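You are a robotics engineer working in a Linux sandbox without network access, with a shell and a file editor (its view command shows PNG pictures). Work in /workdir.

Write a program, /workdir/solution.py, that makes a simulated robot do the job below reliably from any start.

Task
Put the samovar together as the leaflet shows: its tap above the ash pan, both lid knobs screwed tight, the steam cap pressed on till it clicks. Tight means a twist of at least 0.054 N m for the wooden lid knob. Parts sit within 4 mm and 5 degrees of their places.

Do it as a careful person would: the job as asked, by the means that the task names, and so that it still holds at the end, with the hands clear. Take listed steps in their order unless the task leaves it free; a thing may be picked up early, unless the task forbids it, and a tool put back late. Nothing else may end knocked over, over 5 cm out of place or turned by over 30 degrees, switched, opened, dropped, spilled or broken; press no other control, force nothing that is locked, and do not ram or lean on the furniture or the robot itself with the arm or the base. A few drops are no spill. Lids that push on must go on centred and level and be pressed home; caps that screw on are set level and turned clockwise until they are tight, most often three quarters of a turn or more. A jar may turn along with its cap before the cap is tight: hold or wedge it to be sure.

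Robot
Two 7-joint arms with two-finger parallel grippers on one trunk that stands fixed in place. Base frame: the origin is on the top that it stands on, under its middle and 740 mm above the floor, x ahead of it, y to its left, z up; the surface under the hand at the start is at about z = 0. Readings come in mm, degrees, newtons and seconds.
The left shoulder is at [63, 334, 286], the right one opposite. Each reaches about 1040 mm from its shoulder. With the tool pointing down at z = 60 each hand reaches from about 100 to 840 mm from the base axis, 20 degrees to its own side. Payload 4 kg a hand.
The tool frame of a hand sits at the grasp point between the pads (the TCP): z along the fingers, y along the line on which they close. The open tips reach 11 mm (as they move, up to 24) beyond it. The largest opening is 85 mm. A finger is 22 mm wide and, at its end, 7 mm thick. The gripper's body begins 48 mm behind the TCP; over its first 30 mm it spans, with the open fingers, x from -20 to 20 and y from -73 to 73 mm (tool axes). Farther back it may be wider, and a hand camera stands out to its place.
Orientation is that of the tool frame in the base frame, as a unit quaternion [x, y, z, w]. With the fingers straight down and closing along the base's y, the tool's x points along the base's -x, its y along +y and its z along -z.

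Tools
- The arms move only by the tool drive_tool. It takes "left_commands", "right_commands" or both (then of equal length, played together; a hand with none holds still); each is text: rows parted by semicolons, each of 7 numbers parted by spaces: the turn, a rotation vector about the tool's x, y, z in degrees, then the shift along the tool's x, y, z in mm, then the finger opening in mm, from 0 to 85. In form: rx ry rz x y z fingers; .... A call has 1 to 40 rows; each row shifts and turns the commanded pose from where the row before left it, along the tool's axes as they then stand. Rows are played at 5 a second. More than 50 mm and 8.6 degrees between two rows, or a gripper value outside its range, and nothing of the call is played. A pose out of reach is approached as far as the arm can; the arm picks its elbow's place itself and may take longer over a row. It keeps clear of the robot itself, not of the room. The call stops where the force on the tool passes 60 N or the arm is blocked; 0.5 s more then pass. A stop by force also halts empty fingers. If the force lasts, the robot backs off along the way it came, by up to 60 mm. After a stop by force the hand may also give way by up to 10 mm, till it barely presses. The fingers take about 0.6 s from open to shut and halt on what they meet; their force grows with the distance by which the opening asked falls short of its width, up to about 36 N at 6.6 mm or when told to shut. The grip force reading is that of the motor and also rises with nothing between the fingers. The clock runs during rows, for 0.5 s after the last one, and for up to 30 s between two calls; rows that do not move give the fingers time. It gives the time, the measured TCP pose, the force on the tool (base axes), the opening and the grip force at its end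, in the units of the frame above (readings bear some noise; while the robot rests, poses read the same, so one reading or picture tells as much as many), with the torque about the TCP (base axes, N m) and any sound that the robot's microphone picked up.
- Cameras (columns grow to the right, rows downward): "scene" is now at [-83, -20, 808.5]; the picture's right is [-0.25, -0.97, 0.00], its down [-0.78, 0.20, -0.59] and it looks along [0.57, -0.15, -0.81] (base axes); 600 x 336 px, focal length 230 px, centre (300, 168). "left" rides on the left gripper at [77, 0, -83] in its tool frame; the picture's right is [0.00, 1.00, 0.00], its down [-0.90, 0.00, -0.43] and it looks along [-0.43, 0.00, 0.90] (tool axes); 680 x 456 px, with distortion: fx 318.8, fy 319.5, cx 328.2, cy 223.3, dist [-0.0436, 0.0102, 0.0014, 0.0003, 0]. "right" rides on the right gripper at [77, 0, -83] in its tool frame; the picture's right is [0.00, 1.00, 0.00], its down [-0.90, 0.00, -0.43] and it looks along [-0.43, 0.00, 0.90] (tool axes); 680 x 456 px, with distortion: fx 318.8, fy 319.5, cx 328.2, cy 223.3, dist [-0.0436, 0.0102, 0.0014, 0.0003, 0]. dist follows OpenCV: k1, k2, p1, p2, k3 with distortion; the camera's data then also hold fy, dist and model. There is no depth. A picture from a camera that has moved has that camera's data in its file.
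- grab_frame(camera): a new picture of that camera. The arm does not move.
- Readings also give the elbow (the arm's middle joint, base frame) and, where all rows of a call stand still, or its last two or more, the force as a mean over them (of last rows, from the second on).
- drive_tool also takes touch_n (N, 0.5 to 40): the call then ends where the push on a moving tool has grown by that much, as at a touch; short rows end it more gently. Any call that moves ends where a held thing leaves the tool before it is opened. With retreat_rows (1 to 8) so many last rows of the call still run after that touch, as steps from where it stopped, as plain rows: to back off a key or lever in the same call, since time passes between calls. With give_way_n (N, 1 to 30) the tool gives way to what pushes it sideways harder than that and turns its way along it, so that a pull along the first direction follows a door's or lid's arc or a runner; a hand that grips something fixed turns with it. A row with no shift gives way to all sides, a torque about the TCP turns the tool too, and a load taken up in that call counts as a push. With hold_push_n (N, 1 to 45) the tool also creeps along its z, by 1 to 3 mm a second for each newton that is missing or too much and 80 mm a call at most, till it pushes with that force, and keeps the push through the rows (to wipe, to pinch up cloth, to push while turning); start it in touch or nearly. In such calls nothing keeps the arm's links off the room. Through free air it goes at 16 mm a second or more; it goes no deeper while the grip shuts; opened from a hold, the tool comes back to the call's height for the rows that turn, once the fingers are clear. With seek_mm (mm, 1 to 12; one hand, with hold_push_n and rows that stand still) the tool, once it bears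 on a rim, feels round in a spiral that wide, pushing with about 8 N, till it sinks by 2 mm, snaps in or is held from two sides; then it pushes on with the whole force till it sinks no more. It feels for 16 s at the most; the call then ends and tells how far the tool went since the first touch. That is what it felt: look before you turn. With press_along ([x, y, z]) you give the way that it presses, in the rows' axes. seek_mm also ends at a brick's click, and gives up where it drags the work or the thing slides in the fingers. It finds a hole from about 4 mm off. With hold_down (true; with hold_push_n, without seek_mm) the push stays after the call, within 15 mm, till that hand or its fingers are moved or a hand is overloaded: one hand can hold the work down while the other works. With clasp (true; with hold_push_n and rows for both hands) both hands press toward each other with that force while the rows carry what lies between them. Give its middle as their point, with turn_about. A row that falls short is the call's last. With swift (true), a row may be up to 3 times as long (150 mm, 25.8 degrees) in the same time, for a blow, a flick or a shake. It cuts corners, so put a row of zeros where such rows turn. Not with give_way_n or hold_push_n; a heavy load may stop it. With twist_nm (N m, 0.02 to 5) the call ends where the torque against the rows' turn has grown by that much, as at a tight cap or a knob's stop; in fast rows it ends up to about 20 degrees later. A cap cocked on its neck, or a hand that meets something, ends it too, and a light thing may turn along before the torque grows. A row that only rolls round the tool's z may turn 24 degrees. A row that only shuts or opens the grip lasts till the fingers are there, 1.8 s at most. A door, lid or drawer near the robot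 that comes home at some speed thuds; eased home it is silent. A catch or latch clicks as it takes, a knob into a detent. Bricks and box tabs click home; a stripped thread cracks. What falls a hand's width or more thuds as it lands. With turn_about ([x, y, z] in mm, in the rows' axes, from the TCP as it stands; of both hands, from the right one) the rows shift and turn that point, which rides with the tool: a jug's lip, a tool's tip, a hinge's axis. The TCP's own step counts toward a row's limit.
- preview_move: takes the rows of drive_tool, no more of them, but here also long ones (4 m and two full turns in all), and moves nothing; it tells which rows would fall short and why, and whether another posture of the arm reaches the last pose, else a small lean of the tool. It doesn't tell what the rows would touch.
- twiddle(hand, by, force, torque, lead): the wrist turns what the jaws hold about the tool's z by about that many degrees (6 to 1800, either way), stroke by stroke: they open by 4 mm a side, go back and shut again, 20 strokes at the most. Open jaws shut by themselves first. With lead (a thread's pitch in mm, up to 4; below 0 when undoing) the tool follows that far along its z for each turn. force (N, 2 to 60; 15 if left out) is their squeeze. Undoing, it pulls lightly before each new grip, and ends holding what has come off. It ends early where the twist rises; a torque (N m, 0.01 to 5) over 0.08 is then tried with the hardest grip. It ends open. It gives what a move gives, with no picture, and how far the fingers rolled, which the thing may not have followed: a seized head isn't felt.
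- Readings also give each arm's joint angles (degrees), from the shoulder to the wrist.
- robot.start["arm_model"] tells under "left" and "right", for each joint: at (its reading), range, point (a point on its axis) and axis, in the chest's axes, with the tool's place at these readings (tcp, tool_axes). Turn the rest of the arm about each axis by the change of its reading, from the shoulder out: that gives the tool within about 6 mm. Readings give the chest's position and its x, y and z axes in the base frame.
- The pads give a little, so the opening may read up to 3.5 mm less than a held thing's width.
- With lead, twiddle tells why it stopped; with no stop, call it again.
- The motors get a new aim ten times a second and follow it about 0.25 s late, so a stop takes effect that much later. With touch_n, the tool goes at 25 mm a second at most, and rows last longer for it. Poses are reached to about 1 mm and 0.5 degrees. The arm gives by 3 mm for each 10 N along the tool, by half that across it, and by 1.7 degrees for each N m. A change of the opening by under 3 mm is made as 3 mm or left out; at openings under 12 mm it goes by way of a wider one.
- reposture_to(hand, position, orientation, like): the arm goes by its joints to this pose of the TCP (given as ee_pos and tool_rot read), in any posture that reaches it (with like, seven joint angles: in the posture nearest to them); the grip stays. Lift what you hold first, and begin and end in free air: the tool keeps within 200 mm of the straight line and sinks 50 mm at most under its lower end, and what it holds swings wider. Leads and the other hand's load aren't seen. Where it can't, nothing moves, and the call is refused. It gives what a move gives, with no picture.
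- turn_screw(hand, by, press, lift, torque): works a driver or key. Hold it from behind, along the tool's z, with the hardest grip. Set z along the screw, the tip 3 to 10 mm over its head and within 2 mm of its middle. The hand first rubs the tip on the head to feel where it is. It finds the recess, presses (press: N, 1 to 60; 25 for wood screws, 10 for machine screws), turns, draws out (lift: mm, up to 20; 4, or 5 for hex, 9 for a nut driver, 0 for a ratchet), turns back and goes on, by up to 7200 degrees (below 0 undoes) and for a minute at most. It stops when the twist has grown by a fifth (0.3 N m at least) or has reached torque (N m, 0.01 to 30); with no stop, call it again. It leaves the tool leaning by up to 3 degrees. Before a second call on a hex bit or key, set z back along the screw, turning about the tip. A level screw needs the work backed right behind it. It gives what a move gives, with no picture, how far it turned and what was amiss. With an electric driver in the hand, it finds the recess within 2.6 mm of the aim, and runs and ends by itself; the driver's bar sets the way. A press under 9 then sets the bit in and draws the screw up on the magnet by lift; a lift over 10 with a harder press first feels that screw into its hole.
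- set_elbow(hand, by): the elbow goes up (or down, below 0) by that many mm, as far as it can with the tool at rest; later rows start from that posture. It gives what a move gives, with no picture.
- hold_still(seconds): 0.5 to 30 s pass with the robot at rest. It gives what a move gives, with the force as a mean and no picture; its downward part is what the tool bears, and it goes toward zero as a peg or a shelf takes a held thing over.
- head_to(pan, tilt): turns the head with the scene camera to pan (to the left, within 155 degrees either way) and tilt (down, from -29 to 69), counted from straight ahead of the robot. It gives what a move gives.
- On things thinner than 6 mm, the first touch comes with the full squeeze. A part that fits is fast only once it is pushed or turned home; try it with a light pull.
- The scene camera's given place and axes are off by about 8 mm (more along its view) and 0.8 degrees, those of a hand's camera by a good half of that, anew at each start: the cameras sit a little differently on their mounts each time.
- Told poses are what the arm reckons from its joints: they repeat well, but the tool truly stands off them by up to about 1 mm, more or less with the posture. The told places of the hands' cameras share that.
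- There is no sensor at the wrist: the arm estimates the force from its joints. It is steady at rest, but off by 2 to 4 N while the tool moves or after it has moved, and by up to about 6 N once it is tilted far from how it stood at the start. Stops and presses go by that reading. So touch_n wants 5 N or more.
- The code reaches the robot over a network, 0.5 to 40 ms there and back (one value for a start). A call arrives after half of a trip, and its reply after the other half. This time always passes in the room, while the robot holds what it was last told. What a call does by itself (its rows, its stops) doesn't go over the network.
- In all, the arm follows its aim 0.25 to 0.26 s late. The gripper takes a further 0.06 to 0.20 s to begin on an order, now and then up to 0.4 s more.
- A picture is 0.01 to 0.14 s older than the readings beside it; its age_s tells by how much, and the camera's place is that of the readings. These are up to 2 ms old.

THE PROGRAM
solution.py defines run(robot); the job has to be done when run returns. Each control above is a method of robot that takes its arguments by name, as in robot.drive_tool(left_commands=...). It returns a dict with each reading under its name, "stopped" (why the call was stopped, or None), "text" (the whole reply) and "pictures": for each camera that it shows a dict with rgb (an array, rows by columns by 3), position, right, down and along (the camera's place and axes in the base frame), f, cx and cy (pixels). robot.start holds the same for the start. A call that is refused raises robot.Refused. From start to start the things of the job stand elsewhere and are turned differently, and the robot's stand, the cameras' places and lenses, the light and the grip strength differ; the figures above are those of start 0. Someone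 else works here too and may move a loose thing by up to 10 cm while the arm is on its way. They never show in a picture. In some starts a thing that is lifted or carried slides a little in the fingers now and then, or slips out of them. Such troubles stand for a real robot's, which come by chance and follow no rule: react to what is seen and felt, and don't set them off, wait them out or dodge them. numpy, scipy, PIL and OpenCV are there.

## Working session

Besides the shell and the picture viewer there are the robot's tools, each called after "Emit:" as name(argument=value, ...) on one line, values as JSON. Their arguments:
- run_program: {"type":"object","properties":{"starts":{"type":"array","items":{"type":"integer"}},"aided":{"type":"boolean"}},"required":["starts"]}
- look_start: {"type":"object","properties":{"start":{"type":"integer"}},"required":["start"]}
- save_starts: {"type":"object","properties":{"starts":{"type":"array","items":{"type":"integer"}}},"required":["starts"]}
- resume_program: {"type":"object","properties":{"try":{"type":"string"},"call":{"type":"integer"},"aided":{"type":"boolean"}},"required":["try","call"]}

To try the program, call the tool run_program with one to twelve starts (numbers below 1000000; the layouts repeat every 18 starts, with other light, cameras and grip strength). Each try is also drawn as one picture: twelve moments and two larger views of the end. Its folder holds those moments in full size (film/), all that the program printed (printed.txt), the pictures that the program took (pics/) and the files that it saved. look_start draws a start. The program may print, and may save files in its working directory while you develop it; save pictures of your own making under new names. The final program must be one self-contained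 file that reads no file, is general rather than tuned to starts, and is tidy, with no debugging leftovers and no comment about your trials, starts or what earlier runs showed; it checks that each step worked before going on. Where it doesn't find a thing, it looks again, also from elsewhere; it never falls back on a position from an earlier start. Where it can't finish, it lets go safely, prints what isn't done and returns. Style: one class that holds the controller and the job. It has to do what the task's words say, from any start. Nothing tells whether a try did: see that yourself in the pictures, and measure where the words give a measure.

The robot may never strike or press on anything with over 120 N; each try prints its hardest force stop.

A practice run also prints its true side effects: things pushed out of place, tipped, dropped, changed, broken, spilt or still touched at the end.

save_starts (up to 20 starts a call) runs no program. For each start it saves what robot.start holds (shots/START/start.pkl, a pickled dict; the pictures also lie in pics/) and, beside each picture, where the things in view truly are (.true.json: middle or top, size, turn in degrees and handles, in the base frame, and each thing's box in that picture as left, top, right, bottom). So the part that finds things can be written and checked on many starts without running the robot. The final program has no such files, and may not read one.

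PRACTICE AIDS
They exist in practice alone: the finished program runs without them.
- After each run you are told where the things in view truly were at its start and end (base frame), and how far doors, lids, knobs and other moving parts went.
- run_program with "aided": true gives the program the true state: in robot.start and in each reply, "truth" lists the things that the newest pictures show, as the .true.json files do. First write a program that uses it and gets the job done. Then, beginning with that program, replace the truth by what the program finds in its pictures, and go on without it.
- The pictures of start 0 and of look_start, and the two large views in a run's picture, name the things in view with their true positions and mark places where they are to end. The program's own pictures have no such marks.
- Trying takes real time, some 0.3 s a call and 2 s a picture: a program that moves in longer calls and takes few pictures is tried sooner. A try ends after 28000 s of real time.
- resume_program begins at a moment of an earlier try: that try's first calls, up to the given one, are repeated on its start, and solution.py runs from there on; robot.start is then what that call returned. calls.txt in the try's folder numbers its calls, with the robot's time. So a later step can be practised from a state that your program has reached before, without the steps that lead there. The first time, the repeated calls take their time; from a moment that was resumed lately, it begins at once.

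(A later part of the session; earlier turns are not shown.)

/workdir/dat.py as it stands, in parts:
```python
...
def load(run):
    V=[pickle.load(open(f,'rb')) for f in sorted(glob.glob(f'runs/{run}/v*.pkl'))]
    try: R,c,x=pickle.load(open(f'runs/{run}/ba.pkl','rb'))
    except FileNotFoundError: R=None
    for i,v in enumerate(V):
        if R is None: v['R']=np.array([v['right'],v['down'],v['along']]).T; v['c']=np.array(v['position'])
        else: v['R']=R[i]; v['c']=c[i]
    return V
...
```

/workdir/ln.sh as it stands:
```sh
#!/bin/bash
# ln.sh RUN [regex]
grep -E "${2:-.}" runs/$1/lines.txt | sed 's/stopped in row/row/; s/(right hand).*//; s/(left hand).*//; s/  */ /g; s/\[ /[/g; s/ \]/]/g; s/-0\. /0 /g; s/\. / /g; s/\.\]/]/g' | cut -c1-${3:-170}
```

```bash
cd /workdir; for s in 120 121 123; do echo == $s; ./ln.sh 016_start$s 'boiler|search|front|SETBACK' 150 | head -16; done; ls runs/016_start120 | head -30; cat runs/016_start120/printed.txt | head
```

```text
== 120
45 search 16 t72 missing [] []
45 search 16 t72 missing [] []
49 find_front foot 0.57/565 [-0.4 0.4 0] y-0.3 t0.0 err [-0.7 0.1 0] -0.6 t0
49 front [492.3 -166.9 0] 79.4 err [-0.7 0.1 0] -0.6 t0
104 PLAN boiler t181 right lean 0 turn 0 spin 0 cost 10.2
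108 take boiler 0.59/575 [-0.1 0.2 -0] y-0.6 t0.0 err [-0.4 0 -0] 179.4 t0
117 load boiler 0.55/0.55/354 w4.0 [0.1 -0.1 -0.3] [0.5 -0.1 0.2] err [-0.2 0.2 1.3] 179.6 t1 lag [0.3 1 0.7]
119 load boiler 0.48/0.55/357 w4.0 [0 -0.1 -0.2] [0.4 0 0.2] err [0.1 0.1 1.1] 179.6 t1 lag [0.2 0.6 -0.1]
123 load boiler 0.51/0.55/350 w4.0 [0.1 -0.1 -0.4] [0.4 0.1 0.2] err [-0.3 0.6 0.2] 179.4 t0 stop lag [0.2 -0.1 -0.2]
123 in boiler pecks 1 [-0.2 0.3 -0.1] F [0.4, -0.5, -6.5]
127 confirm boiler 0.59/567 [-1 -0.3 -0.3] y-0.5 t0.3 err [-1 0 -0] 178.9 t0
141 bring boiler 0.37/704 [-0.6 0.1 -0.1] y-0.3 t0.0 err [-1.6 0.1 0.2] 178.6 t0
158 SETBACK tap plug it is not on its seat
176 search 4 t289 missing ['tap plug'] []
185 search 8 t302 missing ['tap plug'] []
194 search 12 t315 missing ['tap plug'] []
== 121
45 search 16 t71 missing [] []
45 search 16 t71 missing [] []
49 find_front foot 0.58/563 [-0.5 0.4 0] y0.0 t0.0 err [0.5 0.1 0] -0.6 t0
49 front [474.5 -191.9 0] 100.4 err [0.5 0.1 0] -0.6 t0
109 PLAN boiler t199 right lean 0 turn 0 spin 0 cost 10.3
112 take boiler 0.60/556 [0 0.1 -0.1] y0.6 t0.0 err [1.2 -1 -0.1] -179.1 t0
121 load boiler 0.53/0.50/336 w4.1 [0 0.1 -0] [0.1 0 -0] err [0.8 -0.6 1.9] -178.7 t1 lag [-0.1 0.3 0.1]
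123 load boiler 0.50/0.50/331 w4.1 [0 0 -0.1] [0 0 0] err [0 -1 1] -178.7 t0 lag [0.6 0.1 -0]
127 load boiler 0.44/0.50/330 w4.1 [0 0.1 -0.2] [0 0 0] err [0.4 -0.6 1] -179.2 t0 stop lag [0.2 0 -0]
127 in boiler pecks 1 [0.2 -0.1 -0.3] F [-0.2, 1.0, -4.6]
131 confirm boiler 0.58/566 [0.1 0.4 -0] y0.3 t0.2 err [-0.8 -1.1 0.3] -178.9 t0
146 bring boiler 0.42/706 [1.1 0.3 -0.1] y0.2 t0.0 err [0.3 -0.7 0.2] -178.7 t0
163 SETBACK tap plug it is not on its seat
181 search 4 t307 missing ['tap plug'] []
190 search 8 t320 missing ['tap plug'] []
199 search 12 t333 missing ['tap plug'] []
== 123
44 search 16 t70 missing [] []
44 search 16 t70 missing [] []
48 find_front foot 0.59/558 [-0.9 -0.7 -0] y-0.3 t0.0 err [-0.4 -0.2 -0] -0.3 t0
48 front [504.6 -216.2 -0] 90.7 err [-0.4 -0.2 -0] -0.3 t0
98 PLAN boiler t173 right lean 0 turn 0 spin 0 cost 10.4
102 take boiler 0.58/586 [-0.7 -0.1 -0.1] y-0.6 t0.0 err [0.4 0.9 -0.1] 179.5 t0
111 load boiler 0.57/0.53/374 w3.8 [0 0.1 -0.3] [0.1 0.2 0] err [-0.4 0.1 1.3] 179.9 t0 lag [-0.7 0.9 0.7]
113 load boiler 0.54/0.53/369 w3.8 [0 0.2 -0.4] [0 0.1 0] err [-0.8 -0.1 0.1] 179.9 t0 lag [0.6 0.3 0.9]
117 load boiler 0.57/0.53/360 w3.8 [0 0.1 -0.3] [0.1 0.1 0.1] err [-0.7 0.1 0.3] 179.9 t0 stop lag [0.8 0.2 -0.1]
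117 in boiler pecks 1 [-0.1 -0.2 0] F [0.5, -0.7, -4.8]
121 confirm boiler 0.62/570 [-0.1 -0.1 -0.2] y0.2 t0.3 err [-0.7 0.1 0.1] -179.9 t0
136 bring boiler 0.42/696 [0.4 -0.2 -0.1] y0.4 t0.0 err [-0.2 -0.1 0.2] -179.5 t0
153 SETBACK tap plug it is not on its seat
calls.txt
film
film.png
lines.txt
log.txt
pics
printed.txt
shots.pkl
solution.py
state045.pkl
state070.pkl
state104.pkl
state127.pkl
Setback with the tap plug: it is not on its seat.
Stopped: the tap plug cannot be found.
Not put on: tap plug, flue pipe, lid, steam cap, left knob, right knob, crown, teapot, strainer, teapot lid.
```

```bash
cd /workdir; cat src/c_vision.py src/c_wsearch.py
```

```text
# ---------------------------------------------------------------- pictures

MOUNT_LEEWAY = np.array([4, 4, 5, 0.6, 0.6, 0.6])
FIXED_POINT = 128


def make_view(picture, mount=np.eye(4)):
    """A picture with its lens, its camera's pose and its smoothed colours."""
    told = np.eye(4)
    u, _, vt = np.linalg.svd(np.array([picture['right'], picture['down'], picture['along']]).T)
    told[:3, :3], told[:3, 3] = u @ vt, picture['position']
    rgb = np.ascontiguousarray(picture['rgb'])
    lab = cv2.cvtColor(cv2.GaussianBlur(rgb.astype(np.float32) / 255, (0, 0), 0.8), cv2.COLOR_RGB2Lab)
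    lab = (lab * np.float32([1.0, 1.5, 1.5]) * FIXED_POINT).astype(np.int16)
    return Record(rgb=rgb, lab=lab, told=told, pose=told @ mount, screens=[], free=None,
                  focal=np.array([picture['f'], picture.get('fy', picture['f'])]),
                  centre=np.array([picture['cx'], picture['cy']]), size=np.array(rgb.shape[1::-1]),
                  dist=np.array(picture.get('dist', np.zeros(5)), float))


def project(view, points):
    local = (points - view.pose[:3, 3]) @ view.pose[:3, :3]
    depth = np.maximum(local[..., 2], 1e-3)
    x, y = np.clip(local[..., 0] / depth, -2, 2), np.clip(local[..., 1] / depth, -2, 2)
    k1, k2, p1, p2, _ = view.dist
    r2 = x * x + y * y
    grow = 1 + r2 * (k1 + k2 * r2)
    bent = [x * grow + 2 * p1 * x * y + p2 * (r2 + 2 * x * x), y * grow + 2 * p2 * x * y + p1 * (r2 + 2 * y * y)]
    return np.stack(bent, -1) * view.focal + view.centre


def in_picture(view, pixels, margin=4):
    return ((pixels > margin) & (pixels < view.size - 1 - margin)).all(-1)


def sample(image, pixels):
    grid = pixels.astype(np.float32).reshape(len(pixels), -1, 2)
    values = cv2.remap(image, grid, None, cv2.INTER_LINEAR, borderMode=cv2.BORDER_REPLICATE)
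    return values.reshape(pixels.shape[:-1] + image.shape[2:]) / np.float32(FIXED_POINT)


def shown_edges(view, body, pose, others=()):
    """Indices and weights of the body's edge samples that the view shows, about 3 pixels apart."""
    rows, eye = body.rows, view.pose[:3, 3]
    sight = carry(inverse(pose), eye) - rows[:, :3]
    first, second = (sight * rows[:, 6:9]).sum(1) > 0, (sight * rows[:, 9:12]).sum(1) > 0
    weight = np.where(first != second, 1.0, rows[:, 12] * first) * ~body.seam
    index = np.flatnonzero(weight)
    pixels = project(view, carry(pose, rows[index, :3]))
    index = index[in_picture(view, pixels)]
    clear = carry(pose, rows[index, :3] + 1.3 * unit(rows[index, 6:9] + rows[index, 9:12]))
    for other, place in [*view.screens, (body, pose), *others]:
        if len(index):
            keep = ~blocked(other, place, clear, eye)
            index, clear = index[keep], clear[keep]
    index = index[np.argsort(-weight[index], kind='stable')]
    cells = (project(view, carry(pose, rows[index, :3])) // 2.5).astype(int) @ [1, 1000]
    index = index[np.unique(cells, return_index=True)[1]]
    return index, weight[index]


def edge_pixels(view, rows, pose):
    """Edge samples as points in the room, as pixels, and as normals in the picture."""
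    turn = np.swapaxes(pose[..., :3, :3], -1, -2)
    points = rows[:, :3] @ turn + pose[..., None, :3, 3]
    pixels = project(view, points)
    tangent = unit(project(view, points + 0.1 * rows[:, 3:6] @ turn) - pixels)
    return points, pixels, tangent[..., ::-1] * [1, -1]


def edge_strength(view, pixels, normals):
    """How strongly the picture changes across, rather than along, the given edges."""
    across, along = (np.linalg.norm(sample(view.lab, pixels + way) - sample(view.lab, pixels - way), axis=-1) / 2
                     for way in (normals, normals[..., ::-1] * [1, -1]))
    return np.maximum(across - along, 0)


def match_edges(view, pixels, normals, scale):
    """For each edge sample, the offset along its normal to the likeliest edge in the picture, and its worth."""
    offsets = np.arange(-np.ceil(2.5 * scale + 1), np.ceil(2.5 * scale + 1) + 0.1, 0.5)
    strength = edge_strength(view, pixels[:, None] + offsets[:, None] * normals[:, None], normals[:, None])
    left, middle, right = strength[:, :-2], strength[:, 1:-1], strength[:, 2:]
    worth = middle ** 2 / (middle ** 2 + 9) * ((middle >= left) & (middle > right))
    best = (worth * middle ** 0.3 * np.exp(-0.5 * (offsets[1:-1] / (1.3 * scale)) ** 2)).argmax(1)
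    at = np.arange(len(best)), best
    fine = 0.25 * (left[at] - right[at]) / np.minimum(left[at] - 2 * middle[at] + right[at], -1e-6)
    return offsets[1:-1][best] + np.clip(fine, -0.25, 0.25), worth[at]


def sweep_edges(view, pixels, normals, weight, reach):
    """Like match_edges, but for the one shift of all samples together that puts most of them on edges."""
    line = np.linspace(-reach, reach, 25)
    shifts, stride = np.stack(np.meshgrid(line, line), -1).reshape(-1, 2), len(pixels) // 120 + 1
    strength = edge_strength(view, pixels[::stride] + shifts[:, None], normals[::stride])
    scores = strength / (strength + 5) @ weight[::stride] / weight[::stride].sum()
    return normals @ shifts[scores.argmax()], np.full(len(pixels), scores.max() - np.median(scores))


def pixel_slopes(view, points, normals):
    """How far each point's pixel moves along its normal for a millimetre along each base axis."""
    pixels = project(view, points)
    return np.stack([((project(view, points + step) - pixels) * normals).sum(1) for step in np.eye(3) * 0.1], 1) * 10


def track(body, pose, leeway, pivot=None):
    """A body whose pose may be fitted; the leeway is in mm and degrees along and about the pivot's axes."""
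    return Record(body=body, first=pose, pose=pose, leeway=np.maximum(leeway, 1e-3), change=np.zeros(6),
                  pivot=frame(pose[:3, 3]) if pivot is None else pivot, score=0.0, seen=0.0)


def fit(tracks, views, others=(), scales=(4, 3, 2, 1.5, 1, 1, 0.8), mount=None):
    """Move the tracks, and the camera's mount if one is given, until their edges lie on those in the views."""
    count = 6 * len(tracks) + 6
    stiffness = np.concatenate([t.leeway for t in tracks] + [MOUNT_LEEWAY if mount else np.full(6, 1e-3)]) ** -2.0
    shown = {}
    for turn, scale in enumerate(scales):
        change = np.concatenate([t.change for t in tracks] + [mount.change if mount else np.zeros(6)])
        normal, pull = np.diag(stiffness), -stiffness * change
        for number, thing in enumerate(tracks):
            slots = np.r_[6 * number:6 * number + 6, count - 6:count]
            around = [*others, *[(t.body, t.pose) for t in tracks if t is not thing]]
            found = thing.seen = 0.0
            for place, view in enumerate(views):
                if turn % 3 == 0:
                    shown[number, place] = shown_edges(view, thing.body, thing.pose, around)
                index, weight = shown[number, place]
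                if len(index) < 8:
                    continue
                points, pixels, normals = edge_pixels(view, thing.body.rows[index], thing.pose)
                if scale > 3:
                    offsets, worth = sweep_edges(view, pixels, normals, weight, scale)
                else:
                    offsets, worth = match_edges(view, pixels, normals, scale)
                slopes = pixel_slopes(view, points, normals)
                rates = np.c_[rates_about(thing.pivot, points, slopes), -rates_about(view.pose, points, slopes)]
                found += (weight * worth * np.exp(-0.5 * (offsets / 1.2) ** 2)).sum()
                thing.seen += weight.sum()
                doubt = 1 + (offsets / scale) ** 2 if scale <= 3 else 1 + 4 * np.mean(offsets ** 2) / scale ** 2
                weight = weight * worth / (doubt ** 2 * min(scale, 1.5) ** 2 * (2 + weight.sum() / 100))
                normal[np.ix_(slots, slots)] += rates.T @ (rates * weight[:, None])
                pull[slots] += rates.T @ (weight * offsets)
            thing.score = found / max(thing.seen, 8)
        change = (change + np.linalg.solve(normal, pull)).reshape(-1, 6)
        for thing, own in zip(tracks, change):
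            thing.change = own
            thing.pose = thing.pivot @ frame(own[:3], own[3:]) @ inverse(thing.pivot) @ thing.first
        if mount:
            mount.change = change[-1]
            for view in views:
                view.pose = view.told @ frame(mount.change[:3], mount.change[3:])
    return tracks[0]


def rates_about(pivot, points, slopes):
    """How far the pixels move for a shift along, and a turn about, each of the pivot's axes."""
    turning = np.radians(np.cross(points - pivot[:3, 3], slopes))
    return np.c_[slopes @ pivot[:3, :3], turning @ pivot[:3, :3]]


def likeliest(views, body, pose, spans, others=(), pivot=None):
    """The pose that puts most of the body's edges on edges in the views; spans give (reach, step) for each freedom."""
    lines = [step * np.arange(-(reach // step), reach // step + 1) for reach, step in
             (spans.get(freedom, (0, 1)) for freedom in ('x', 'y', 'z', 'roll', 'pitch', 'yaw'))]
    changes = np.stack(np.meshgrid(*lines), -1).reshape(-1, 6)
    moves, pivot = np.tile(np.eye(4), (len(changes), 1, 1)), frame(pose[:3, 3]) if pivot is None else pivot
    moves[:, :3, 3], moves[:, :3, :3] = changes[:, :3], Rotation.from_rotvec(changes[:, 3:], degrees=True).as_matrix()
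    poses, total = pivot @ moves @ inverse(pivot) @ pose, -1e-6 * np.abs(changes).sum(1)
    for view in views:
        index, weight = shown_edges(view, body, pose, others)
        if len(index) >= 8:
            stride = len(index) // 150 + 1
            strength = edge_strength(view, *edge_pixels(view, body.rows[index[::stride]], poses)[1:])
            total += strength ** 2 / (strength ** 2 + 9) @ weight[::stride] * stride
    return poses[total.argmax()]


def recess_contrast(view, foot):
    """How much darker the middle of the foot's front wall looks than its ends; None if the view does not show it."""
    patches = carry(foot, np.stack(np.meshgrid([-1.5, 0, 1.5], [-42], [35, 37.5, 40]), -1).reshape(-1, 3)
                    + np.array([-36, -20, 0, 20, 36])[:, None, None] * [1, 0, 0])
    eye, pixels = view.pose[:3, 3], project(view, patches)
    if (unit(patches[2, 4] - eye) @ foot[:3, 1] < 0.35 or not in_picture(view, pixels).all()
            or any(blocked(*screen, patches[:, 4], eye).any() for screen in view.screens)):
        return None
    light = np.log(sample(view.lab, pixels)[..., 0].mean(1) + 5)
    return min(light[0] - light[1:3].mean(), light[4] - light[2:4].mean())


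# ---------------------------------------------------------------- searching the table

BOARD = 8.0
LEAFLET_HEIGHT = 280
YAWS = {'foot': range(0, 90, 5), 'ash pan': range(0, 360, 10), 'boiler': range(0, 360, 8), 'teapot': range(0, 360, 8),
        'tap plug': range(0, 180, 20)}


@lru_cache(maxsize=None)
def outline_of(kind):
    """Samples of the level edges that a part shows from above, as rows of point and tangent."""
    body = body_of(kind)
    above = make_view(dict(rgb=np.zeros((400, 400, 3), np.uint8), right=(1, 0, 0), down=(0, -1, 0), along=(0, 0, -1),
                           position=(0, 0, 900), f=900, cx=200, cy=200))
    index, weight = shown_edges(above, body, np.eye(4))
    rows = body.rows[np.sort(index[weight == 1])]
    rows = rows[np.abs(rows[:, 5]) < 0.5, :6]
    return rows[np.unique(np.linspace(0, len(rows) - 1, 70).astype(int))]


def free_pixels(view):
    """A mask of the pixels that the robot's hand leaves free."""
    mask = np.full(view.size[::-1], FIXED_POINT, np.uint8)
    for body, pose in view.screens:
        points = carry(pose, body.skin[::3])
        for pixel in project(view, points[carry(inverse(view.pose), points)[:, 2] > 25]):
            cv2.circle(mask, (int(pixel[0]), int(pixel[1])), 13, 0, -1)
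    return mask


def area_under(views):
    """The lowest and highest corner of the part of the table that the views look down on."""
    eyes = np.array([view.pose[:2, 3] for view in views])
    return np.array([eyes.min(0) - 330, eyes.max(0) + 330])


def level_edges(views, area, height):
    """A level plane in 2 mm cells: how well (in per cent) the views show an edge there in each of 8 directions."""
    count = ((area[1] - area[0]) // 2).astype(int)
    sums = np.zeros((3, *count[::-1]), np.float32)
    for view in views:
        below = view.pose[:2, 3] - area[0]
        low, high = (np.clip((below + side * 330) // 2, 0, count).astype(int) for side in (-1, 1))
        if (high - low).min() < 3:
            continue
        lines = [area[0, i] + 2.0 * np.arange(low[i], high[i]) for i in (0, 1)]
        grid = np.stack(np.meshgrid(*lines, [height]), -1)[:, :, 0].astype(np.float32)
        pixels = project(view, grid)
        nearness = np.maximum(1 - ((grid[..., :2] - area[0] - below) ** 2).sum(-1) / 330 ** 2, 0)
        weight = sample(view.free, pixels) * in_picture(view, pixels) * nearness
        lab = sample(view.lab, pixels)
        dx, dy = cv2.Sobel(lab, -1, 1, 0, scale=1 / 8), cv2.Sobel(lab, -1, 0, 1, scale=1 / 8)
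        xx, xy, yy = (np.einsum('ijk,ijk->ij', a, b) for a, b in ((dx, dx), (dx, dy), (dy, dy)))
        sums[:, low[1]:high[1], low[0]:high[0]] += [(yy - xx) * weight / (xx + yy + 30),
                                                    -2 * xy * weight / (xx + yy + 30), weight]
    even, odd = sums[:2] / (sums[2] + 0.6)
    return [(100 * np.maximum(np.cos(angle) * even + np.sin(angle) * odd, -0.3)).astype(np.int8)
            for angle in np.arange(8, dtype=np.float32) * np.pi / 4]


def outline_map(level, kind, floor):
    """For each cell, how well the kind's outline matches the levels when it stands there, and at which yaw."""
    heights = np.round((outline_of(kind)[:, 2] + floor) / 4) * 4
    depth, width = level(heights[0])[0].shape
    best, best_yaw = np.zeros((2, depth, width), np.int16)
    rim = 64
    for yaw in YAWS.get(kind, [0]):
        rows = carry(upright((0, 0, 0), yaw), outline_of(kind).reshape(-1, 2, 3))
        places = np.round(rows[:, 0, :2] / 2).astype(int) + rim
        ways = np.round(np.arctan2(rows[:, 1, 1], rows[:, 1, 0]) * 8 / np.pi).astype(int) % 8
        match = np.zeros((depth, width), np.int16)
        for (x, y), way, height in zip(places, ways, heights):
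            match[rim:-rim, rim:-rim] += level(height)[way][y:y + depth - 2 * rim, x:x + width - 2 * rim]
        best_yaw[match > best] = yaw
        best = np.maximum(best, match)
    return best / np.float32(100 * len(heights)), best_yaw


def peaks(score, yaw, area, floor, count):
    """Upright poses at the highest peaks of a map."""
    score = score.copy()
    for _ in range(count):
        row, column = np.unravel_index(score.argmax(), score.shape)
        yield upright((*(area[0] + 2 * np.array([column, row])), floor), yaw[row, column]), score[row, column]
        cv2.circle(score, (int(column), int(row)), 9, -1, -1)


def rough_place(views, kind):
    """Where a large round part stands, from views whose camera may be off by a centimetre."""
    total, area, slack = 0, area_under(views), cv2.getStructuringElement(cv2.MORPH_ELLIPSE, (11, 11))
    for view in views:
        score, yaw = outline_map(lru_cache(maxsize=None)(partial(level_edges, [view], area)), kind, BOARD)
        total = total + cv2.GaussianBlur(cv2.dilate(score, slack), (0, 0), 2) ** 3
    return next(peaks(total, yaw, area, BOARD, 1))[0]


def feature_points(views):
    """Points in the room at which printed or patterned marks show in two views."""
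    finder, found = cv2.SIFT_create(1200), []
    for view in views:
        marks, looks = finder.detectAndCompute(view.rgb, view.free)
        if len(marks) > 1:
            lens = np.array([[view.focal[0], 0, view.centre[0]], [0, view.focal[1], view.centre[1]], [0, 0, 1]])
            flat = cv2.undistortPoints(cv2.KeyPoint_convert(marks)[:, None], lens, view.dist)[:, 0]
            found.append((view.pose[:3, 3], unit(np.c_[flat, np.ones(len(flat))] @ view.pose[:3, :3].T), looks))
    points = [np.zeros((0, 3))]
    for (eye, rays, looks), (other_eye, other_rays, other_looks) in combinations(found, 2):
        pairs = np.array([(a.queryIdx, a.trainIdx) for a, b in cv2.BFMatcher().knnMatch(looks, other_looks, 2)
                          if a.distance < 0.75 * b.distance], int).reshape(-1, 2)
        first, second = rays[pairs[:, 0]], other_rays[pairs[:, 1]]
        normal = np.cross(first, second)
        reach = (np.cross(other_eye - eye, second) * normal).sum(1) / np.maximum((normal ** 2).sum(1), 1e-9)
        sound = (np.abs(unit(normal) @ (other_eye - eye)) < 1.5) & (np.linalg.norm(normal, axis=1) > 0.08)
        points.append((eye + reach[:, None] * first)[sound & (reach > 120)])
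    return np.vstack(points)


def leaflet_face(views):
    """Points all over the standing leaflet's face: the steep plane that bears the most marks."""
    points = feature_points(views)
    points = thinned(points[(points[:, 2] > 25) & (points[:, 2] < LEAFLET_HEIGHT)], 6)
    if len(points) < 30:
        return np.zeros((0, 3))
    a, b, c = points[np.random.default_rng(0).integers(len(points), size=(3, 400))]
    normals = unit(np.cross(b - a, c - a))
    near = np.abs(((points - a[:, None]) * normals[:, None]).sum(2)) < 4
    steep = np.linalg.norm(normals[:, :2], axis=1) > 0.6
    points = points[near[(near.sum(1) * steep).argmax()]]
    middle = points.mean(0)
    normal = np.linalg.svd(points - middle, full_matrices=False)[2][2]
    across = unit(np.cross(UP, normal))
    slope = np.cross(normal, across)
    if len(points) < 30 or slope[2] < 0.6:
        return np.zeros((0, 3))
    left, right = np.percentile((points - middle) @ across, [2, 98])
    return np.array([middle + across * side + slope * (height - middle[2]) / slope[2]
                     for side in np.arange(left - 50, right + 60, 10) for height in range(0, LEAFLET_HEIGHT, 10)])
```

```bash
cd /workdir; cat v1.py v2.py t11.py; python - <<'E'
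import pickle
s=pickle.load(open('runs/016_start120/shots.pkl','rb'))
print([(x['n'],x['hand'][0]) for x in s][:45])
E
```

```text
"""v1.py RUN part n n n ... : zoomed overlays of the logged poses"""
from off import *
import sys
run,name=sys.argv[1:3]; ns=[int(a) for a in sys.argv[3:]]; V=load_run(run,ns); ims=[]
for n in ns:
    v=V[n]; s=v.s; P=dict(s['poses'])
    if s['held']: P[s['held']]=s['tool']@s['inhand']
    names=[k for k in P if P[k] is not None and (k==name or np.linalg.norm((P[k]-P[name])[:2,3])<100)]
    items=[(body_of(kind_of(k)),P[k]) for k in names]
    a=overlay(v,items,names.index(name),340,30); b=overlay(v,[items[names.index(name)]],0,340,30)
    px=project(v,carry(P[name],body_of(kind_of(name)).rows[:,:3])); 
    import copy
    ims.append(a)
    idx,w=shown_edges(v,*items[names.index(name)],[x for k,x in zip(names,items) if k!=name]); Q=project(v,carry(P[name],body_of(kind_of(name)).rows[idx,:3]))
    if len(Q):
        lo=Q.min(0)-30; hi=Q.max(0)+30; k=340/(hi-lo).max()
        ims.append(cv2.warpAffine(v.rgb[...,::-1].copy(),np.array([[-k,0,hi[0]*k],[0,-k,hi[1]*k]]),tuple(((hi-lo)*k).astype(int).tolist()),flags=cv2.INTER_CUBIC))
show(ims)
"""v2.py RUN n n n ... : the plain pictures, upright"""
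from off import *
import sys
V=load_run(sys.argv[1],[int(a) for a in sys.argv[2:]]); ims=[]
for n,v in V.items():
    im=cv2.resize(v.rgb[::-1,::-1,::-1].copy(),None,fx=.68,fy=.68,interpolation=cv2.INTER_AREA); cv2.putText(im,str(n),(2,12),0,.45,(0,0,255)); ims.append(im)
show(ims)
from off import *
import sys,resource
rss=lambda:resource.getrusage(0).ru_maxrss//1024
print('base',rss())
class R:
    def __init__(s,st): s.start=pickle.load(open(f'shots/0/start.pkl','rb'))
run=sys.argv[1]; sh=pickle.load(open(f'runs/{run}/shots.pkl','rb')); T=truths(*[s['truth'] for s in sh[:36]]); d=SamovarAssembler(R(0)); print('bodies',rss())
V=list(load_run(run,[s['n'] for s in sh[:int(sys.argv[2])]]).values()); print('views',rss())
for v in V: v.pose=v.told; v.free=free_pixels(v)
def rep():
    out={}
    for n,p in d.parts.items():
        if p.pose is None: out[n]=None; continue
        k=min([k for k in T if kind_of(k)==p.kind],key=lambda k:distance(T[k],p.pose)); e=distance(T[k],p.pose)
        if e>1.8: out[n]=round(float(e),1)
    print(out,{h:m.change.round(1).tolist() for h,m in d.mounts.items()},rss(),'%.0f'%(time.time()-t))
t=time.time()
for h in HANDS: d.calibrate(h,V[:16])
for i in range(2):
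    for p in d.parts.values(): p.pose=None
    d.search(list(d.parts.values()),[v for v in V if d.mounts[v.hand].known]); rep()
    for h in HANDS: d.calibrate(h,V)
print(len(leaflet_face(V)),rss())
[(8, 'l'), (10, 'l'), (12, 'l'), (14, 'l'), (21, 'r'), (23, 'r'), (25, 'r'), (27, 'r'), (30, 'r'), (32, 'r'), (34, 'r'), (36, 'r'), (39, 'r'), (41, 'r'), (43, 'r'), (45, 'r'), (49, 'r'), (52, 'r'), (56, 'r'), (60, 'r'), (62, 'r'), (66, 'r'), (70, 'r'), (73, 'r'), (77, 'r'), (81, 'r'), (83, 'r'), (87, 'r'), (89, 'r'), (92, 'r'), (96, 'r'), (100, 'r'), (104, 'r'), (108, 'r'), (112, 'r'), (117, 'r'), (119, 'r'), (123, 'r'), (127, 'r'), (131, 'r'), (135, 'r'), (139, 'r'), (141, 'r'), (146, 'r'), (150, 'r')]
```

```bash
cd /workdir; python v1.py 016_start120 boiler 41 43 108 127
```

```text
Traceback (most recent call last):
  File "/workdir/v1.py", line 10, in <module>
    a=overlay(v,items,names.index(name),340,30); b=overlay(v,[items[names.index(name)]],0,340,30)
                      ~~~~~~~~~~~^^^^^^
ValueError: 'boiler' is not in list
```

View /workdir/pics/a.png

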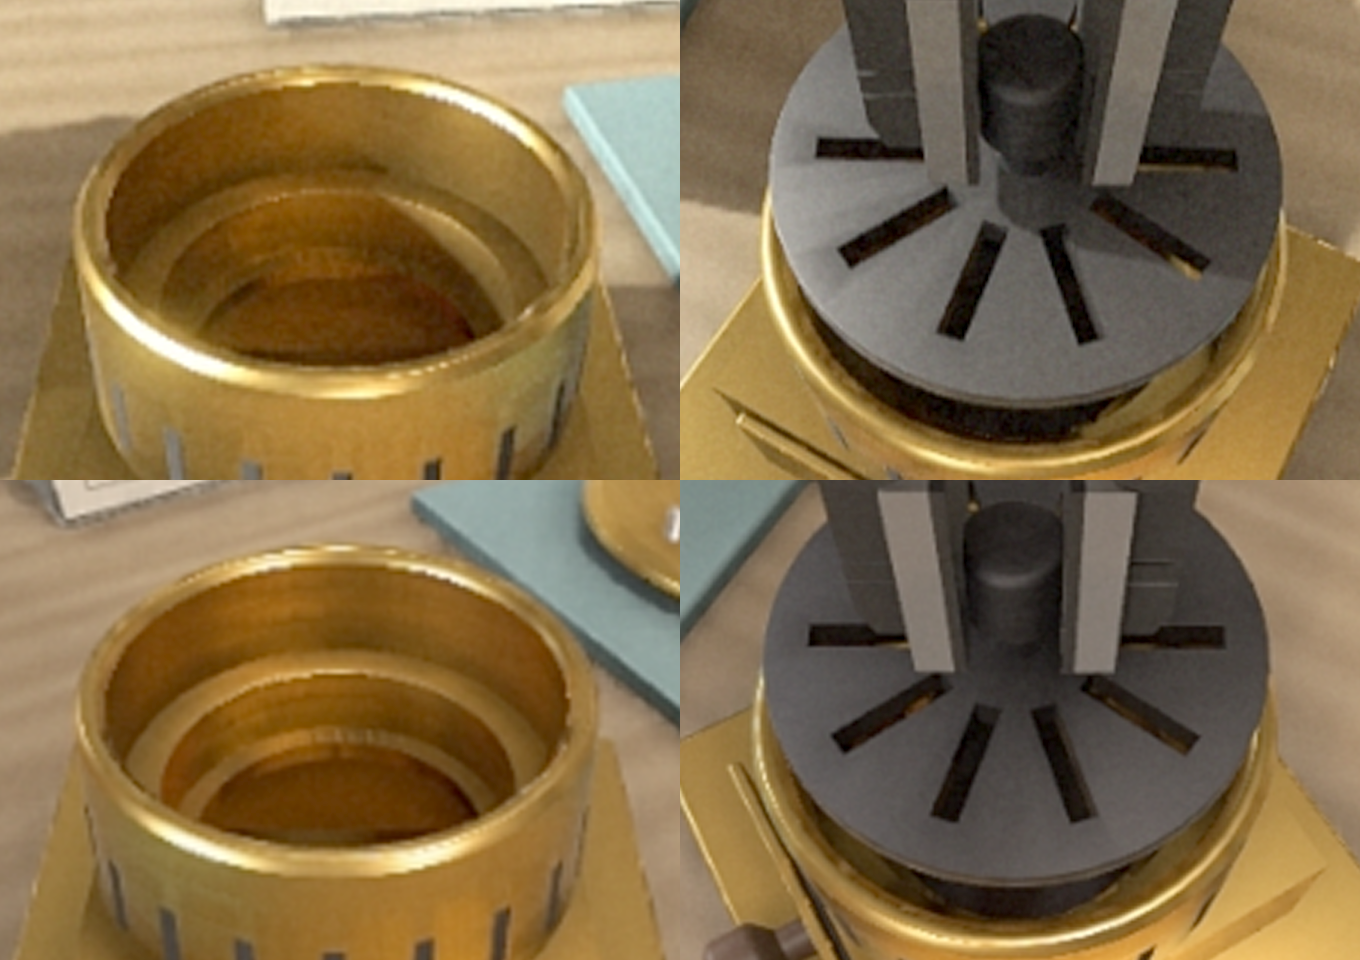

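```bash
cd /workdir; python v1.py 016_start120 boiler 108 127; cat off.py
```

```text
"""offline helpers: from off import *"""
import glob,json,pickle,time,re
for f in sorted(glob.glob('src/*.py')): exec(open(f).read())
STATE=''; exec(open('dev.py').read().split('class Spy')[0])
import dat
np.set_printoptions(precision=2,suppress=True,linewidth=200)
def mount_of(c): return frame(c[:3],c[3:])
def load_run(run,only=None):
    shots=pickle.load(open(f'runs/{run}/shots.pkl','rb'))
    files=sorted([f for f in glob.glob(f'runs/{run}/pics/*.png') if not f.split('/')[-1].startswith('000_') and 'scene' not in f],key=lambda f:int(f.split('/')[-1].split('_')[0]))[-len(shots):]
    V={}
    for s,f in zip(shots,files):
        if only is not None and s['n'] not in only: continue
        p=json.load(open(f[:-4]+'.json')); p['position']=carry(s['tool'],CAMERA); p['rgb']=cv2.imread(f)[...,::-1]
        v=make_view(p,mount_of(s['mount'])); v.hand=s['hand']; v.tool=s['tool']; v.screens=[(hand_body(round(s['w'])),s['tool'])]; v.s=s; v.n=s['n']; V[s['n']]=v
    return V
def truths(*lists):
    out={}
    for l in lists:
        for t in l or []:
            k=TRUE.get(t['name'])
            if k=='knob': k='knob%d'%min([i for i in range(9) if 'knob%d'%i not in out or np.linalg.norm(out['knob%d'%i][:2,3]-t['centre'][:2])<5])
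            if k: out[k]=true_pose(t)
    return out
def kind_of(k): return 'knob' if 'knob' in k else k
def overlay(v,items,focus=None,W=None,margin=12):
    """items: (body,pose) list; focus: index of the item to zoom on"""
    P=[]
    for i,(b,T) in enumerate(items):
        idx,w=shown_edges(v,b,T,[x for j,x in enumerate(items) if j!=i]); P.append((project(v,carry(T,b.rows[idx,:3])),w))
    lo,hi,k=np.zeros(2),v.size-1.,1
    if focus is not None and len(P[focus][0]): lo=P[focus][0].min(0)-margin; hi=P[focus][0].max(0)+margin
    if W: k=W/(hi-lo).max()
    im=cv2.warpAffine(v.rgb[...,::-1].copy(),np.array([[-k,0,hi[0]*k],[0,-k,hi[1]*k]]),tuple(((hi-lo)*k).astype(int).tolist()),flags=cv2.INTER_CUBIC)
    for px,w in P:
        for p,ww in zip((hi-px)*k,w): cv2.circle(im,tuple(np.round(p*8).astype(int).tolist()),7,(255,0,255) if ww==1 else (255,255,0),-1,cv2.LINE_AA,3)
    cv2.putText(im,str(getattr(v,'n','')),(2,12),0,.45,(0,0,255)); return im
def show(ims,name='a',W=1400): cv2.imwrite(f'pics/{name}.png',dat.tile(ims,W))
STARTS=(0,2,5,6,8,10,11,16,21,23,35,41)
def survey_of(st):
    V=[];ts=[]
    for f in sorted(glob.glob(f'runs/008_start{st}/v*.pkl')):
        p=pickle.load(open(f,'rb')); ts+=p['truth']
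        if 'p' in p:
            T=frame(p['p'],Rotation.from_quat(p['q']).as_rotvec(degrees=True)); p['position']=carry(T,CAMERA)
        v=make_view(p); v.hand=p['hand']; v.n=len(V)
        if 'p' in p: v.tool=T; v.screens=[(hand_body(85),T)]
        V.append(v)
    return V,truths(ts)
```

View /workdir/pics/a.png

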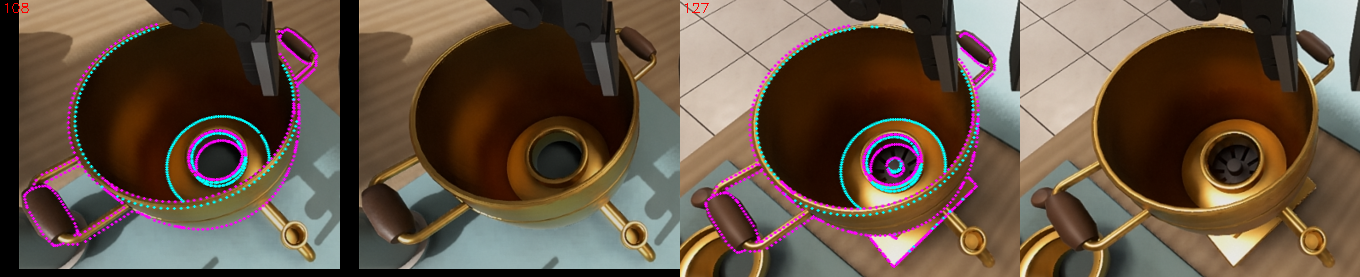

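```bash
cd /workdir; for s in 124 127 131; do echo == $s; ./ln.sh 016_start$s . 150 | sed -n '3,34p'; done
```

```text
== 124
44 mounts {'right': [1.2, -1.6, 1.3, -0.1, -0.0, 0.3], 'left': [1.0, 3.0, 7.2, 0.1, -0.0, -0.0]} leaflet 1316
48 find_front foot 0.51/574 [-0.7 -0.3 0] y-0.3 t0.0 err [-0.3 0.2 0] 0.0 t0
48 front [513.7 -175.8 0] 109.0 err [-0.3 0.2 0] 0.0 t0
48 PLAN ash pan t110 right lean -10 turn 0 spin 0 cost 15.8
51 take ash pan 0.75/143 [-0.1 -0.5 0] y-0.0 t0.0 err [0.4 0.1 0] -0.4 t0
55 grip w16.0 F 29.7 0.63 [0.1 0.1 -0.1] err [0.3 -0.2 0.1] 0.7 t0
57 EVENT reposture_to [] stopped 
58 SETBACK ash pan it slipped out of the fingers
68 search 4 t139 missing [] [('ash pan', [650.0, -233.0, 0.0])]
71 end t148 wall {'drive_tool': 328, 'reposture_to': 111, 'grab_frame': 39} cpu 36 MB 275
== 127
45 mounts {'right': [0.5, 1.2, 5.1, 0.1, -0.0, -0.2], 'left': [-0.0, 0.8, 2.4, -0.3, 0.1, -0.2]} leaflet 1316
49 find_front foot 0.63/567 [-0.5 -0.2 0.1] y-0.1 t0.0 err [-0.7 0.1 0.1] -0.3 t0
49 front [502.3 -194.9 0.1] 72.7 err [-0.7 0.1 0.1] -0.3 t0
49 PLAN ash pan t111 right lean -10 turn 0 spin 0 cost 16.1
52 take ash pan 0.77/145 [-0.3 -0.4 0.1] y0.1 t0.0 err [0.2 0.1 0.1] -0.2 t0
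56 grip w15.8 F 29.8 0.66 [-0.1 0.2 -0.1] err [0.2 0.1 0.2] -0.2 t0
60 load ash pan 0.73/0.66/64 w15.8 [0 0 -0] [-0.1 0.2 0] err [-0.4 -0.4 1] -0.2 t0 lag [-0.2 0.3 0.1]
62 load ash pan 0.67/0.66/64 w15.8 [-0.1 0 0] [0.1 0.1 0.1] err [0.1 -0.3 0.8] -0.2 t0 lag [0.3 -0.3 0.3]
62 bring foot 0.77/138 [-0.8 0.6 0] y0.3 t0.0 err [-1.5 0.7 0.1] -0.0 t0
63 lag [0.3 -0.3 0.6]
66 load ash pan 0.38/0.66/60 w15.1 [-0.2 0 8.6] [0.2 -1.9 -0.1] err [-2.8 0.8 7.3] -0.0 t4 stop lag [-0.1 -0.7 -1.8]
68 load ash pan 0.52/0.66/74 w15.1 [0.1 -0.1 8.9] [0.2 -5.7 0.2] ADOPT err [-3 1.5 2.7] -1.2 t5 lag [-1.1 0.2 0.1]
71 load ash pan 0.45/0.66/58 w15.1 [0.1 0 0] [0 1.5 0.1] err [-3.1 1 0.7] -0.1 t2 stop lag [0.2 0.6 -0.7]
73 load ash pan 0.55/0.66/75 w15.1 [0.2 0 0] [-0.1 0.7 0] err [-2.8 0.7 0.8] -0.1 t2 lag [-0.4 -0.2 0.3]
76 load ash pan 0.50/0.66/59 w15.1 [0.2 0 -0.2] [0 2.2 0.2] err [-2.5 0.3 1.7] -0.1 t3 stop lag [-0.2 -0.3 -1.1]
78 load ash pan 0.56/0.66/76 w15.1 [0.3 0 -0] [-0.1 1.5 0] err [-2.7 0.8 1.7] -0.1 t3 lag [0.1 0 -0.1]
82 SETBACK ash pan it slipped out of the fingers
92 search 4 t164 missing ['ash pan'] []
101 search 8 t178 missing ['ash pan'] []
110 search 12 t192 missing ['ash pan'] []
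119 search 16 t207 missing ['ash pan'] []
128 search 16 t222 missing ['ash pan'] []
137 search 16 t238 missing ['ash pan'] []
150 search 16 t264 missing ['ash pan'] []
159 search 16 t279 missing ['ash pan'] []
171 search 16 t301 missing ['ash pan'] []
184 search 16 t324 missing ['ash pan'] []
193 search 16 t339 missing ['ash pan'] []
195 end t346 wall {'drive_tool': 758, 'reposture_to': 269, 'grab_frame': 119} cpu 56 MB 346
== 131
52 search 20 t110 missing [] []
52 search 20 t110 missing ['teapot lid'] []
64 search 24 t157 missing [] []
64 search 24 t157 missing [] []
64 mounts {'right': [2.6, 0.8, -3.2, 0.0, -0.0, 0.4], 'left': [2.8, 2.3, 9.9, 0.4, 0.2, -0.3]} leaflet 1316
68 find_front foot 0.54/589 [-0.8 0.3 -0.1] y-0.3 t0.0 err [-0.4 1 -0.1] -0.2 t0
68 front [377.6 85 -0.1] 55.8 err [-0.4 1 -0.1] -0.2 t0
68 PLAN ash pan t194 left lean -10 turn 0 spin 0 cost 15.8
71 take ash pan 0.72/146 [-0.2 -0.4 -0.2] y-0.3 t0.0 err [0.8 0.1 -0.2] -0.6 t0
75 grip w15.7 F 25.7 0.57 [0.3 -0.3 0.2] err [1 0.4 -0.2] -0.0 t0
77 SETBACK ash pan it slipped out of the fingers
89 search 4 t227 missing [] [('ash pan', [349.0, -127.0, 8.0])]
89 PLAN ash pan t227 right lean -10 turn 0 spin 0 cost 16.6
93 take ash pan 0.17/121 [-12.5 11.8 -0] y-1.4 t0.0 err [70.4 -24.3 -0] -3.3 t0
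93 SETBACK ash pan it is not where it was
103 search 4 t248 missing [] [('ash pan', [267.0, -90.0, 8.0])]
103 PLAN ash pan t248 right lean 10 turn 0 spin 0 cost 17.2
106 take ash pan 0.65/191 [0.5 0.2 -0.1] y-0.3 t0.0 err [1.4 0.8 -0.1] -0.9 t0
110 grip w15.9 F 25.4 0.61 [0 0.7 0.6] err [1.5 1 -0.3] -0.7 t0
114 load ash pan 0.61/0.61/185 w15.9 [0.1 -0.1 0.1] [-0.3 -0.4 -0.1] err [1.4 0.6 0.2] -0.4 t0 lag [0 -0.3 -0.4]
116 load ash pan 0.62/0.61/184 w15.9 [0.2 0 0.1] [-0.2 -0.5 -0.1] err [1.5 0.6 -0.2] -0.4 t0 lag [0.2 -0.1 0]
116 bring foot 0.58/309 [-0.1 -0.1 -0] y0.4 t0.0 err [-0.5 0.9 -0.2] 0.1 t0
117 lag [-0.1 0.1 0.7]
120 load ash pan 0.00/0.61/0 w15.9 [0 0 -0] [0 0 0] err [1.2 1 -0.4] 0.1 t0 stop lag [-0.2 -0.2 1.8]
120 in ash pan pecks 1 [0.7 -0.1 -0.2] F [3.6, -3.2, -0.9]
124 confirm ash pan 0.68/42 [0.2 -0.4 -0.1] y-0.1 t0.7 err [0.7 0.7 -0.2] -0.0 t0
124 PLAN grate t280 left lean 0 turn 90 spin 60 cost 13.6
129 take grate 0.49/156 [-0.2 -0.2 -0.2] y-0.1 t0.0 err [1 0.9 -0.2] t0
133 grip w13.5 F 26.1 0.43 [-0.1 -0.1 0.1] err [1.2 1.1 -0.3] t0
137 load grate 0.44/0.43/146 w13.5 [-0.2 0 0.9] [0.3 0.4 -0] err [0.2 1 0.1] t0 lag [0.2 0.2 0.2]
139 load grate 0.42/0.43/146 w13.5 [0.1 0 1] [0.1 0.4 -0] err [0.6 1.3 0.7] t1 lag [-0.1 -0.4 -0.4]
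139 bring foot 0.55/899 [0 -0.3 -0.2] y-0.0 t0.0 err [-0.5 0.5 -0.4] 0.1 t0
```

```bash
cd /workdir; cat lg.py; python lg.py 016_start124 55 58; grep -E '^57 ' -A14 runs/016_start124/log.txt | cut -c1-400 | head -40; python lg.py 016_start131 75 77
```

```text
"""lg.py RUN FROM TO : compact call log"""
import re,sys,numpy as np
np.set_printoptions(precision=1,suppress=True,linewidth=200)
txt=open(f'runs/{sys.argv[1]}/log.txt').read(); hand='right'
for m in re.finditer(r'^(\d+) (\w+) (\{.*?) -> (.*?)(?=^\d+ \w+ \{|\Z)',txt,re.S|re.M):
    n=int(m[1]); h=re.search(r"'(left|right)",m[3]); hand=h[1] if h else hand
    if not int(sys.argv[2])<=n<=int(sys.argv[3]) or m[2]=='grab_frame': continue
    g=lambda k:(re.search(hand+'_'+k+r': (.*)',m[4]) or [0,''])[1]
    rest=' '.join(l for l in m[4].split('\n') if l and not re.match(r'(left_|right_|time_s|chest|head)',l))
    a=re.search(r"position': (\[.*?\])",m[3]); a=np.array(eval(a[1])) if a else m[3][20:66] if m[2]=='drive_tool' else ''
    print(n,m[2][:5],a,(re.search(r'time_s: (\S+)',m[4]) or [0,''])[1],g('ee_pos'),'F',g('ft_force'),'T',g('wrist_torque'),'w',g('width'),rest[:200])
56 drive -0.000 0.000 -0.000 -1.178 -0.000 -6.679 0.000 120.2 [657.5, -353.8, 79.5] F [-2.2, 0.1, -4.3] T [-0.2, -0.29, 0.03] w 16.0 right joints allow a turn about the tool's z of: [200.0, -190.0]
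57 repos [ 671.9 -213.7   79.7] 121.9 [671.0, -214.7, 79.2] F [-0.9, -0.7, -0.8] T [-0.13, -0.11, -0.02] w 0.0 stopped (right hand): the held thing left the tool; the commanded pose is now the measured one
58 drive 0.000 0.000 0.000 0.000 0.000 0.000 23.800'} 123.0 [671.0, -214.9, 79.3] F [-0.8, -0.6, -0.6] T [-0.14, -0.09, -0.02] w 24.0 right joints allow a turn about the tool's z of: [200.0, -180.0]
57 reposture_to {'hand': 'right', 'position': [671.9018741726993, -213.68093789190908, 79.70189902324444], 'like': [11.322917150957068, 63.01897379931455, 0.0, 44.016248643125095, 1.1354948212792806, 82.78589942271515, 7.520612533482364], 'orientation': [0.9825001394989814, 0 -> time_s: 121.9
left_ee_pos: [299.7, 540.1, 380.0]
left_tool_rot: [1.0, 0.001, 0.002, 0.001]
left_ft_force: [0.3, -0.3, -1.1]
left_wrist_torque: [-0.14, -0.03, -0.02]
left_width: 85.2
left_grip_force: 0.0
left_joint angles: [-31.5, 0.3, 10.2, 92.8, -0.2, 86.8, 41.7]
left_elbow: [60.1, 336.0, 707.0]
right_ee_pos: [671.0, -214.7, 79.2]
right_tool_rot: [0.983, 0.164, -0.087, 0.016]
right_ft_force: [-0.9, -0.7, -0.8]
right_wrist_torque: [-0.13, -0.11, -0.02]
right_width: 0.0
right_grip_force: 24.6
76 drive .000 0.000 -0.000 -1.178 0.000 -6.679 0.000;0. 204.5 [372.8, -151.6, 78.8] F [-1.4, 0.2, -0.1] T [-0.05, -0.33, 0.05] w 0.0 left joints allow a turn about the tool's z of: [210.0, -190.0] stopped in row 7 (left hand): the held thing left the tool; the commanded pose is now the measured one
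77 drive .000 0.000 0.000 0.000 0.000 0.000 23.800'} 205.6 [372.9, -151.5, 78.7] F [-1.5, 0.2, -0.1] T [-0.06, -0.33, 0.04] w 24.0 left joints allow a turn about the tool's z of: [210.0, -190.0]
```

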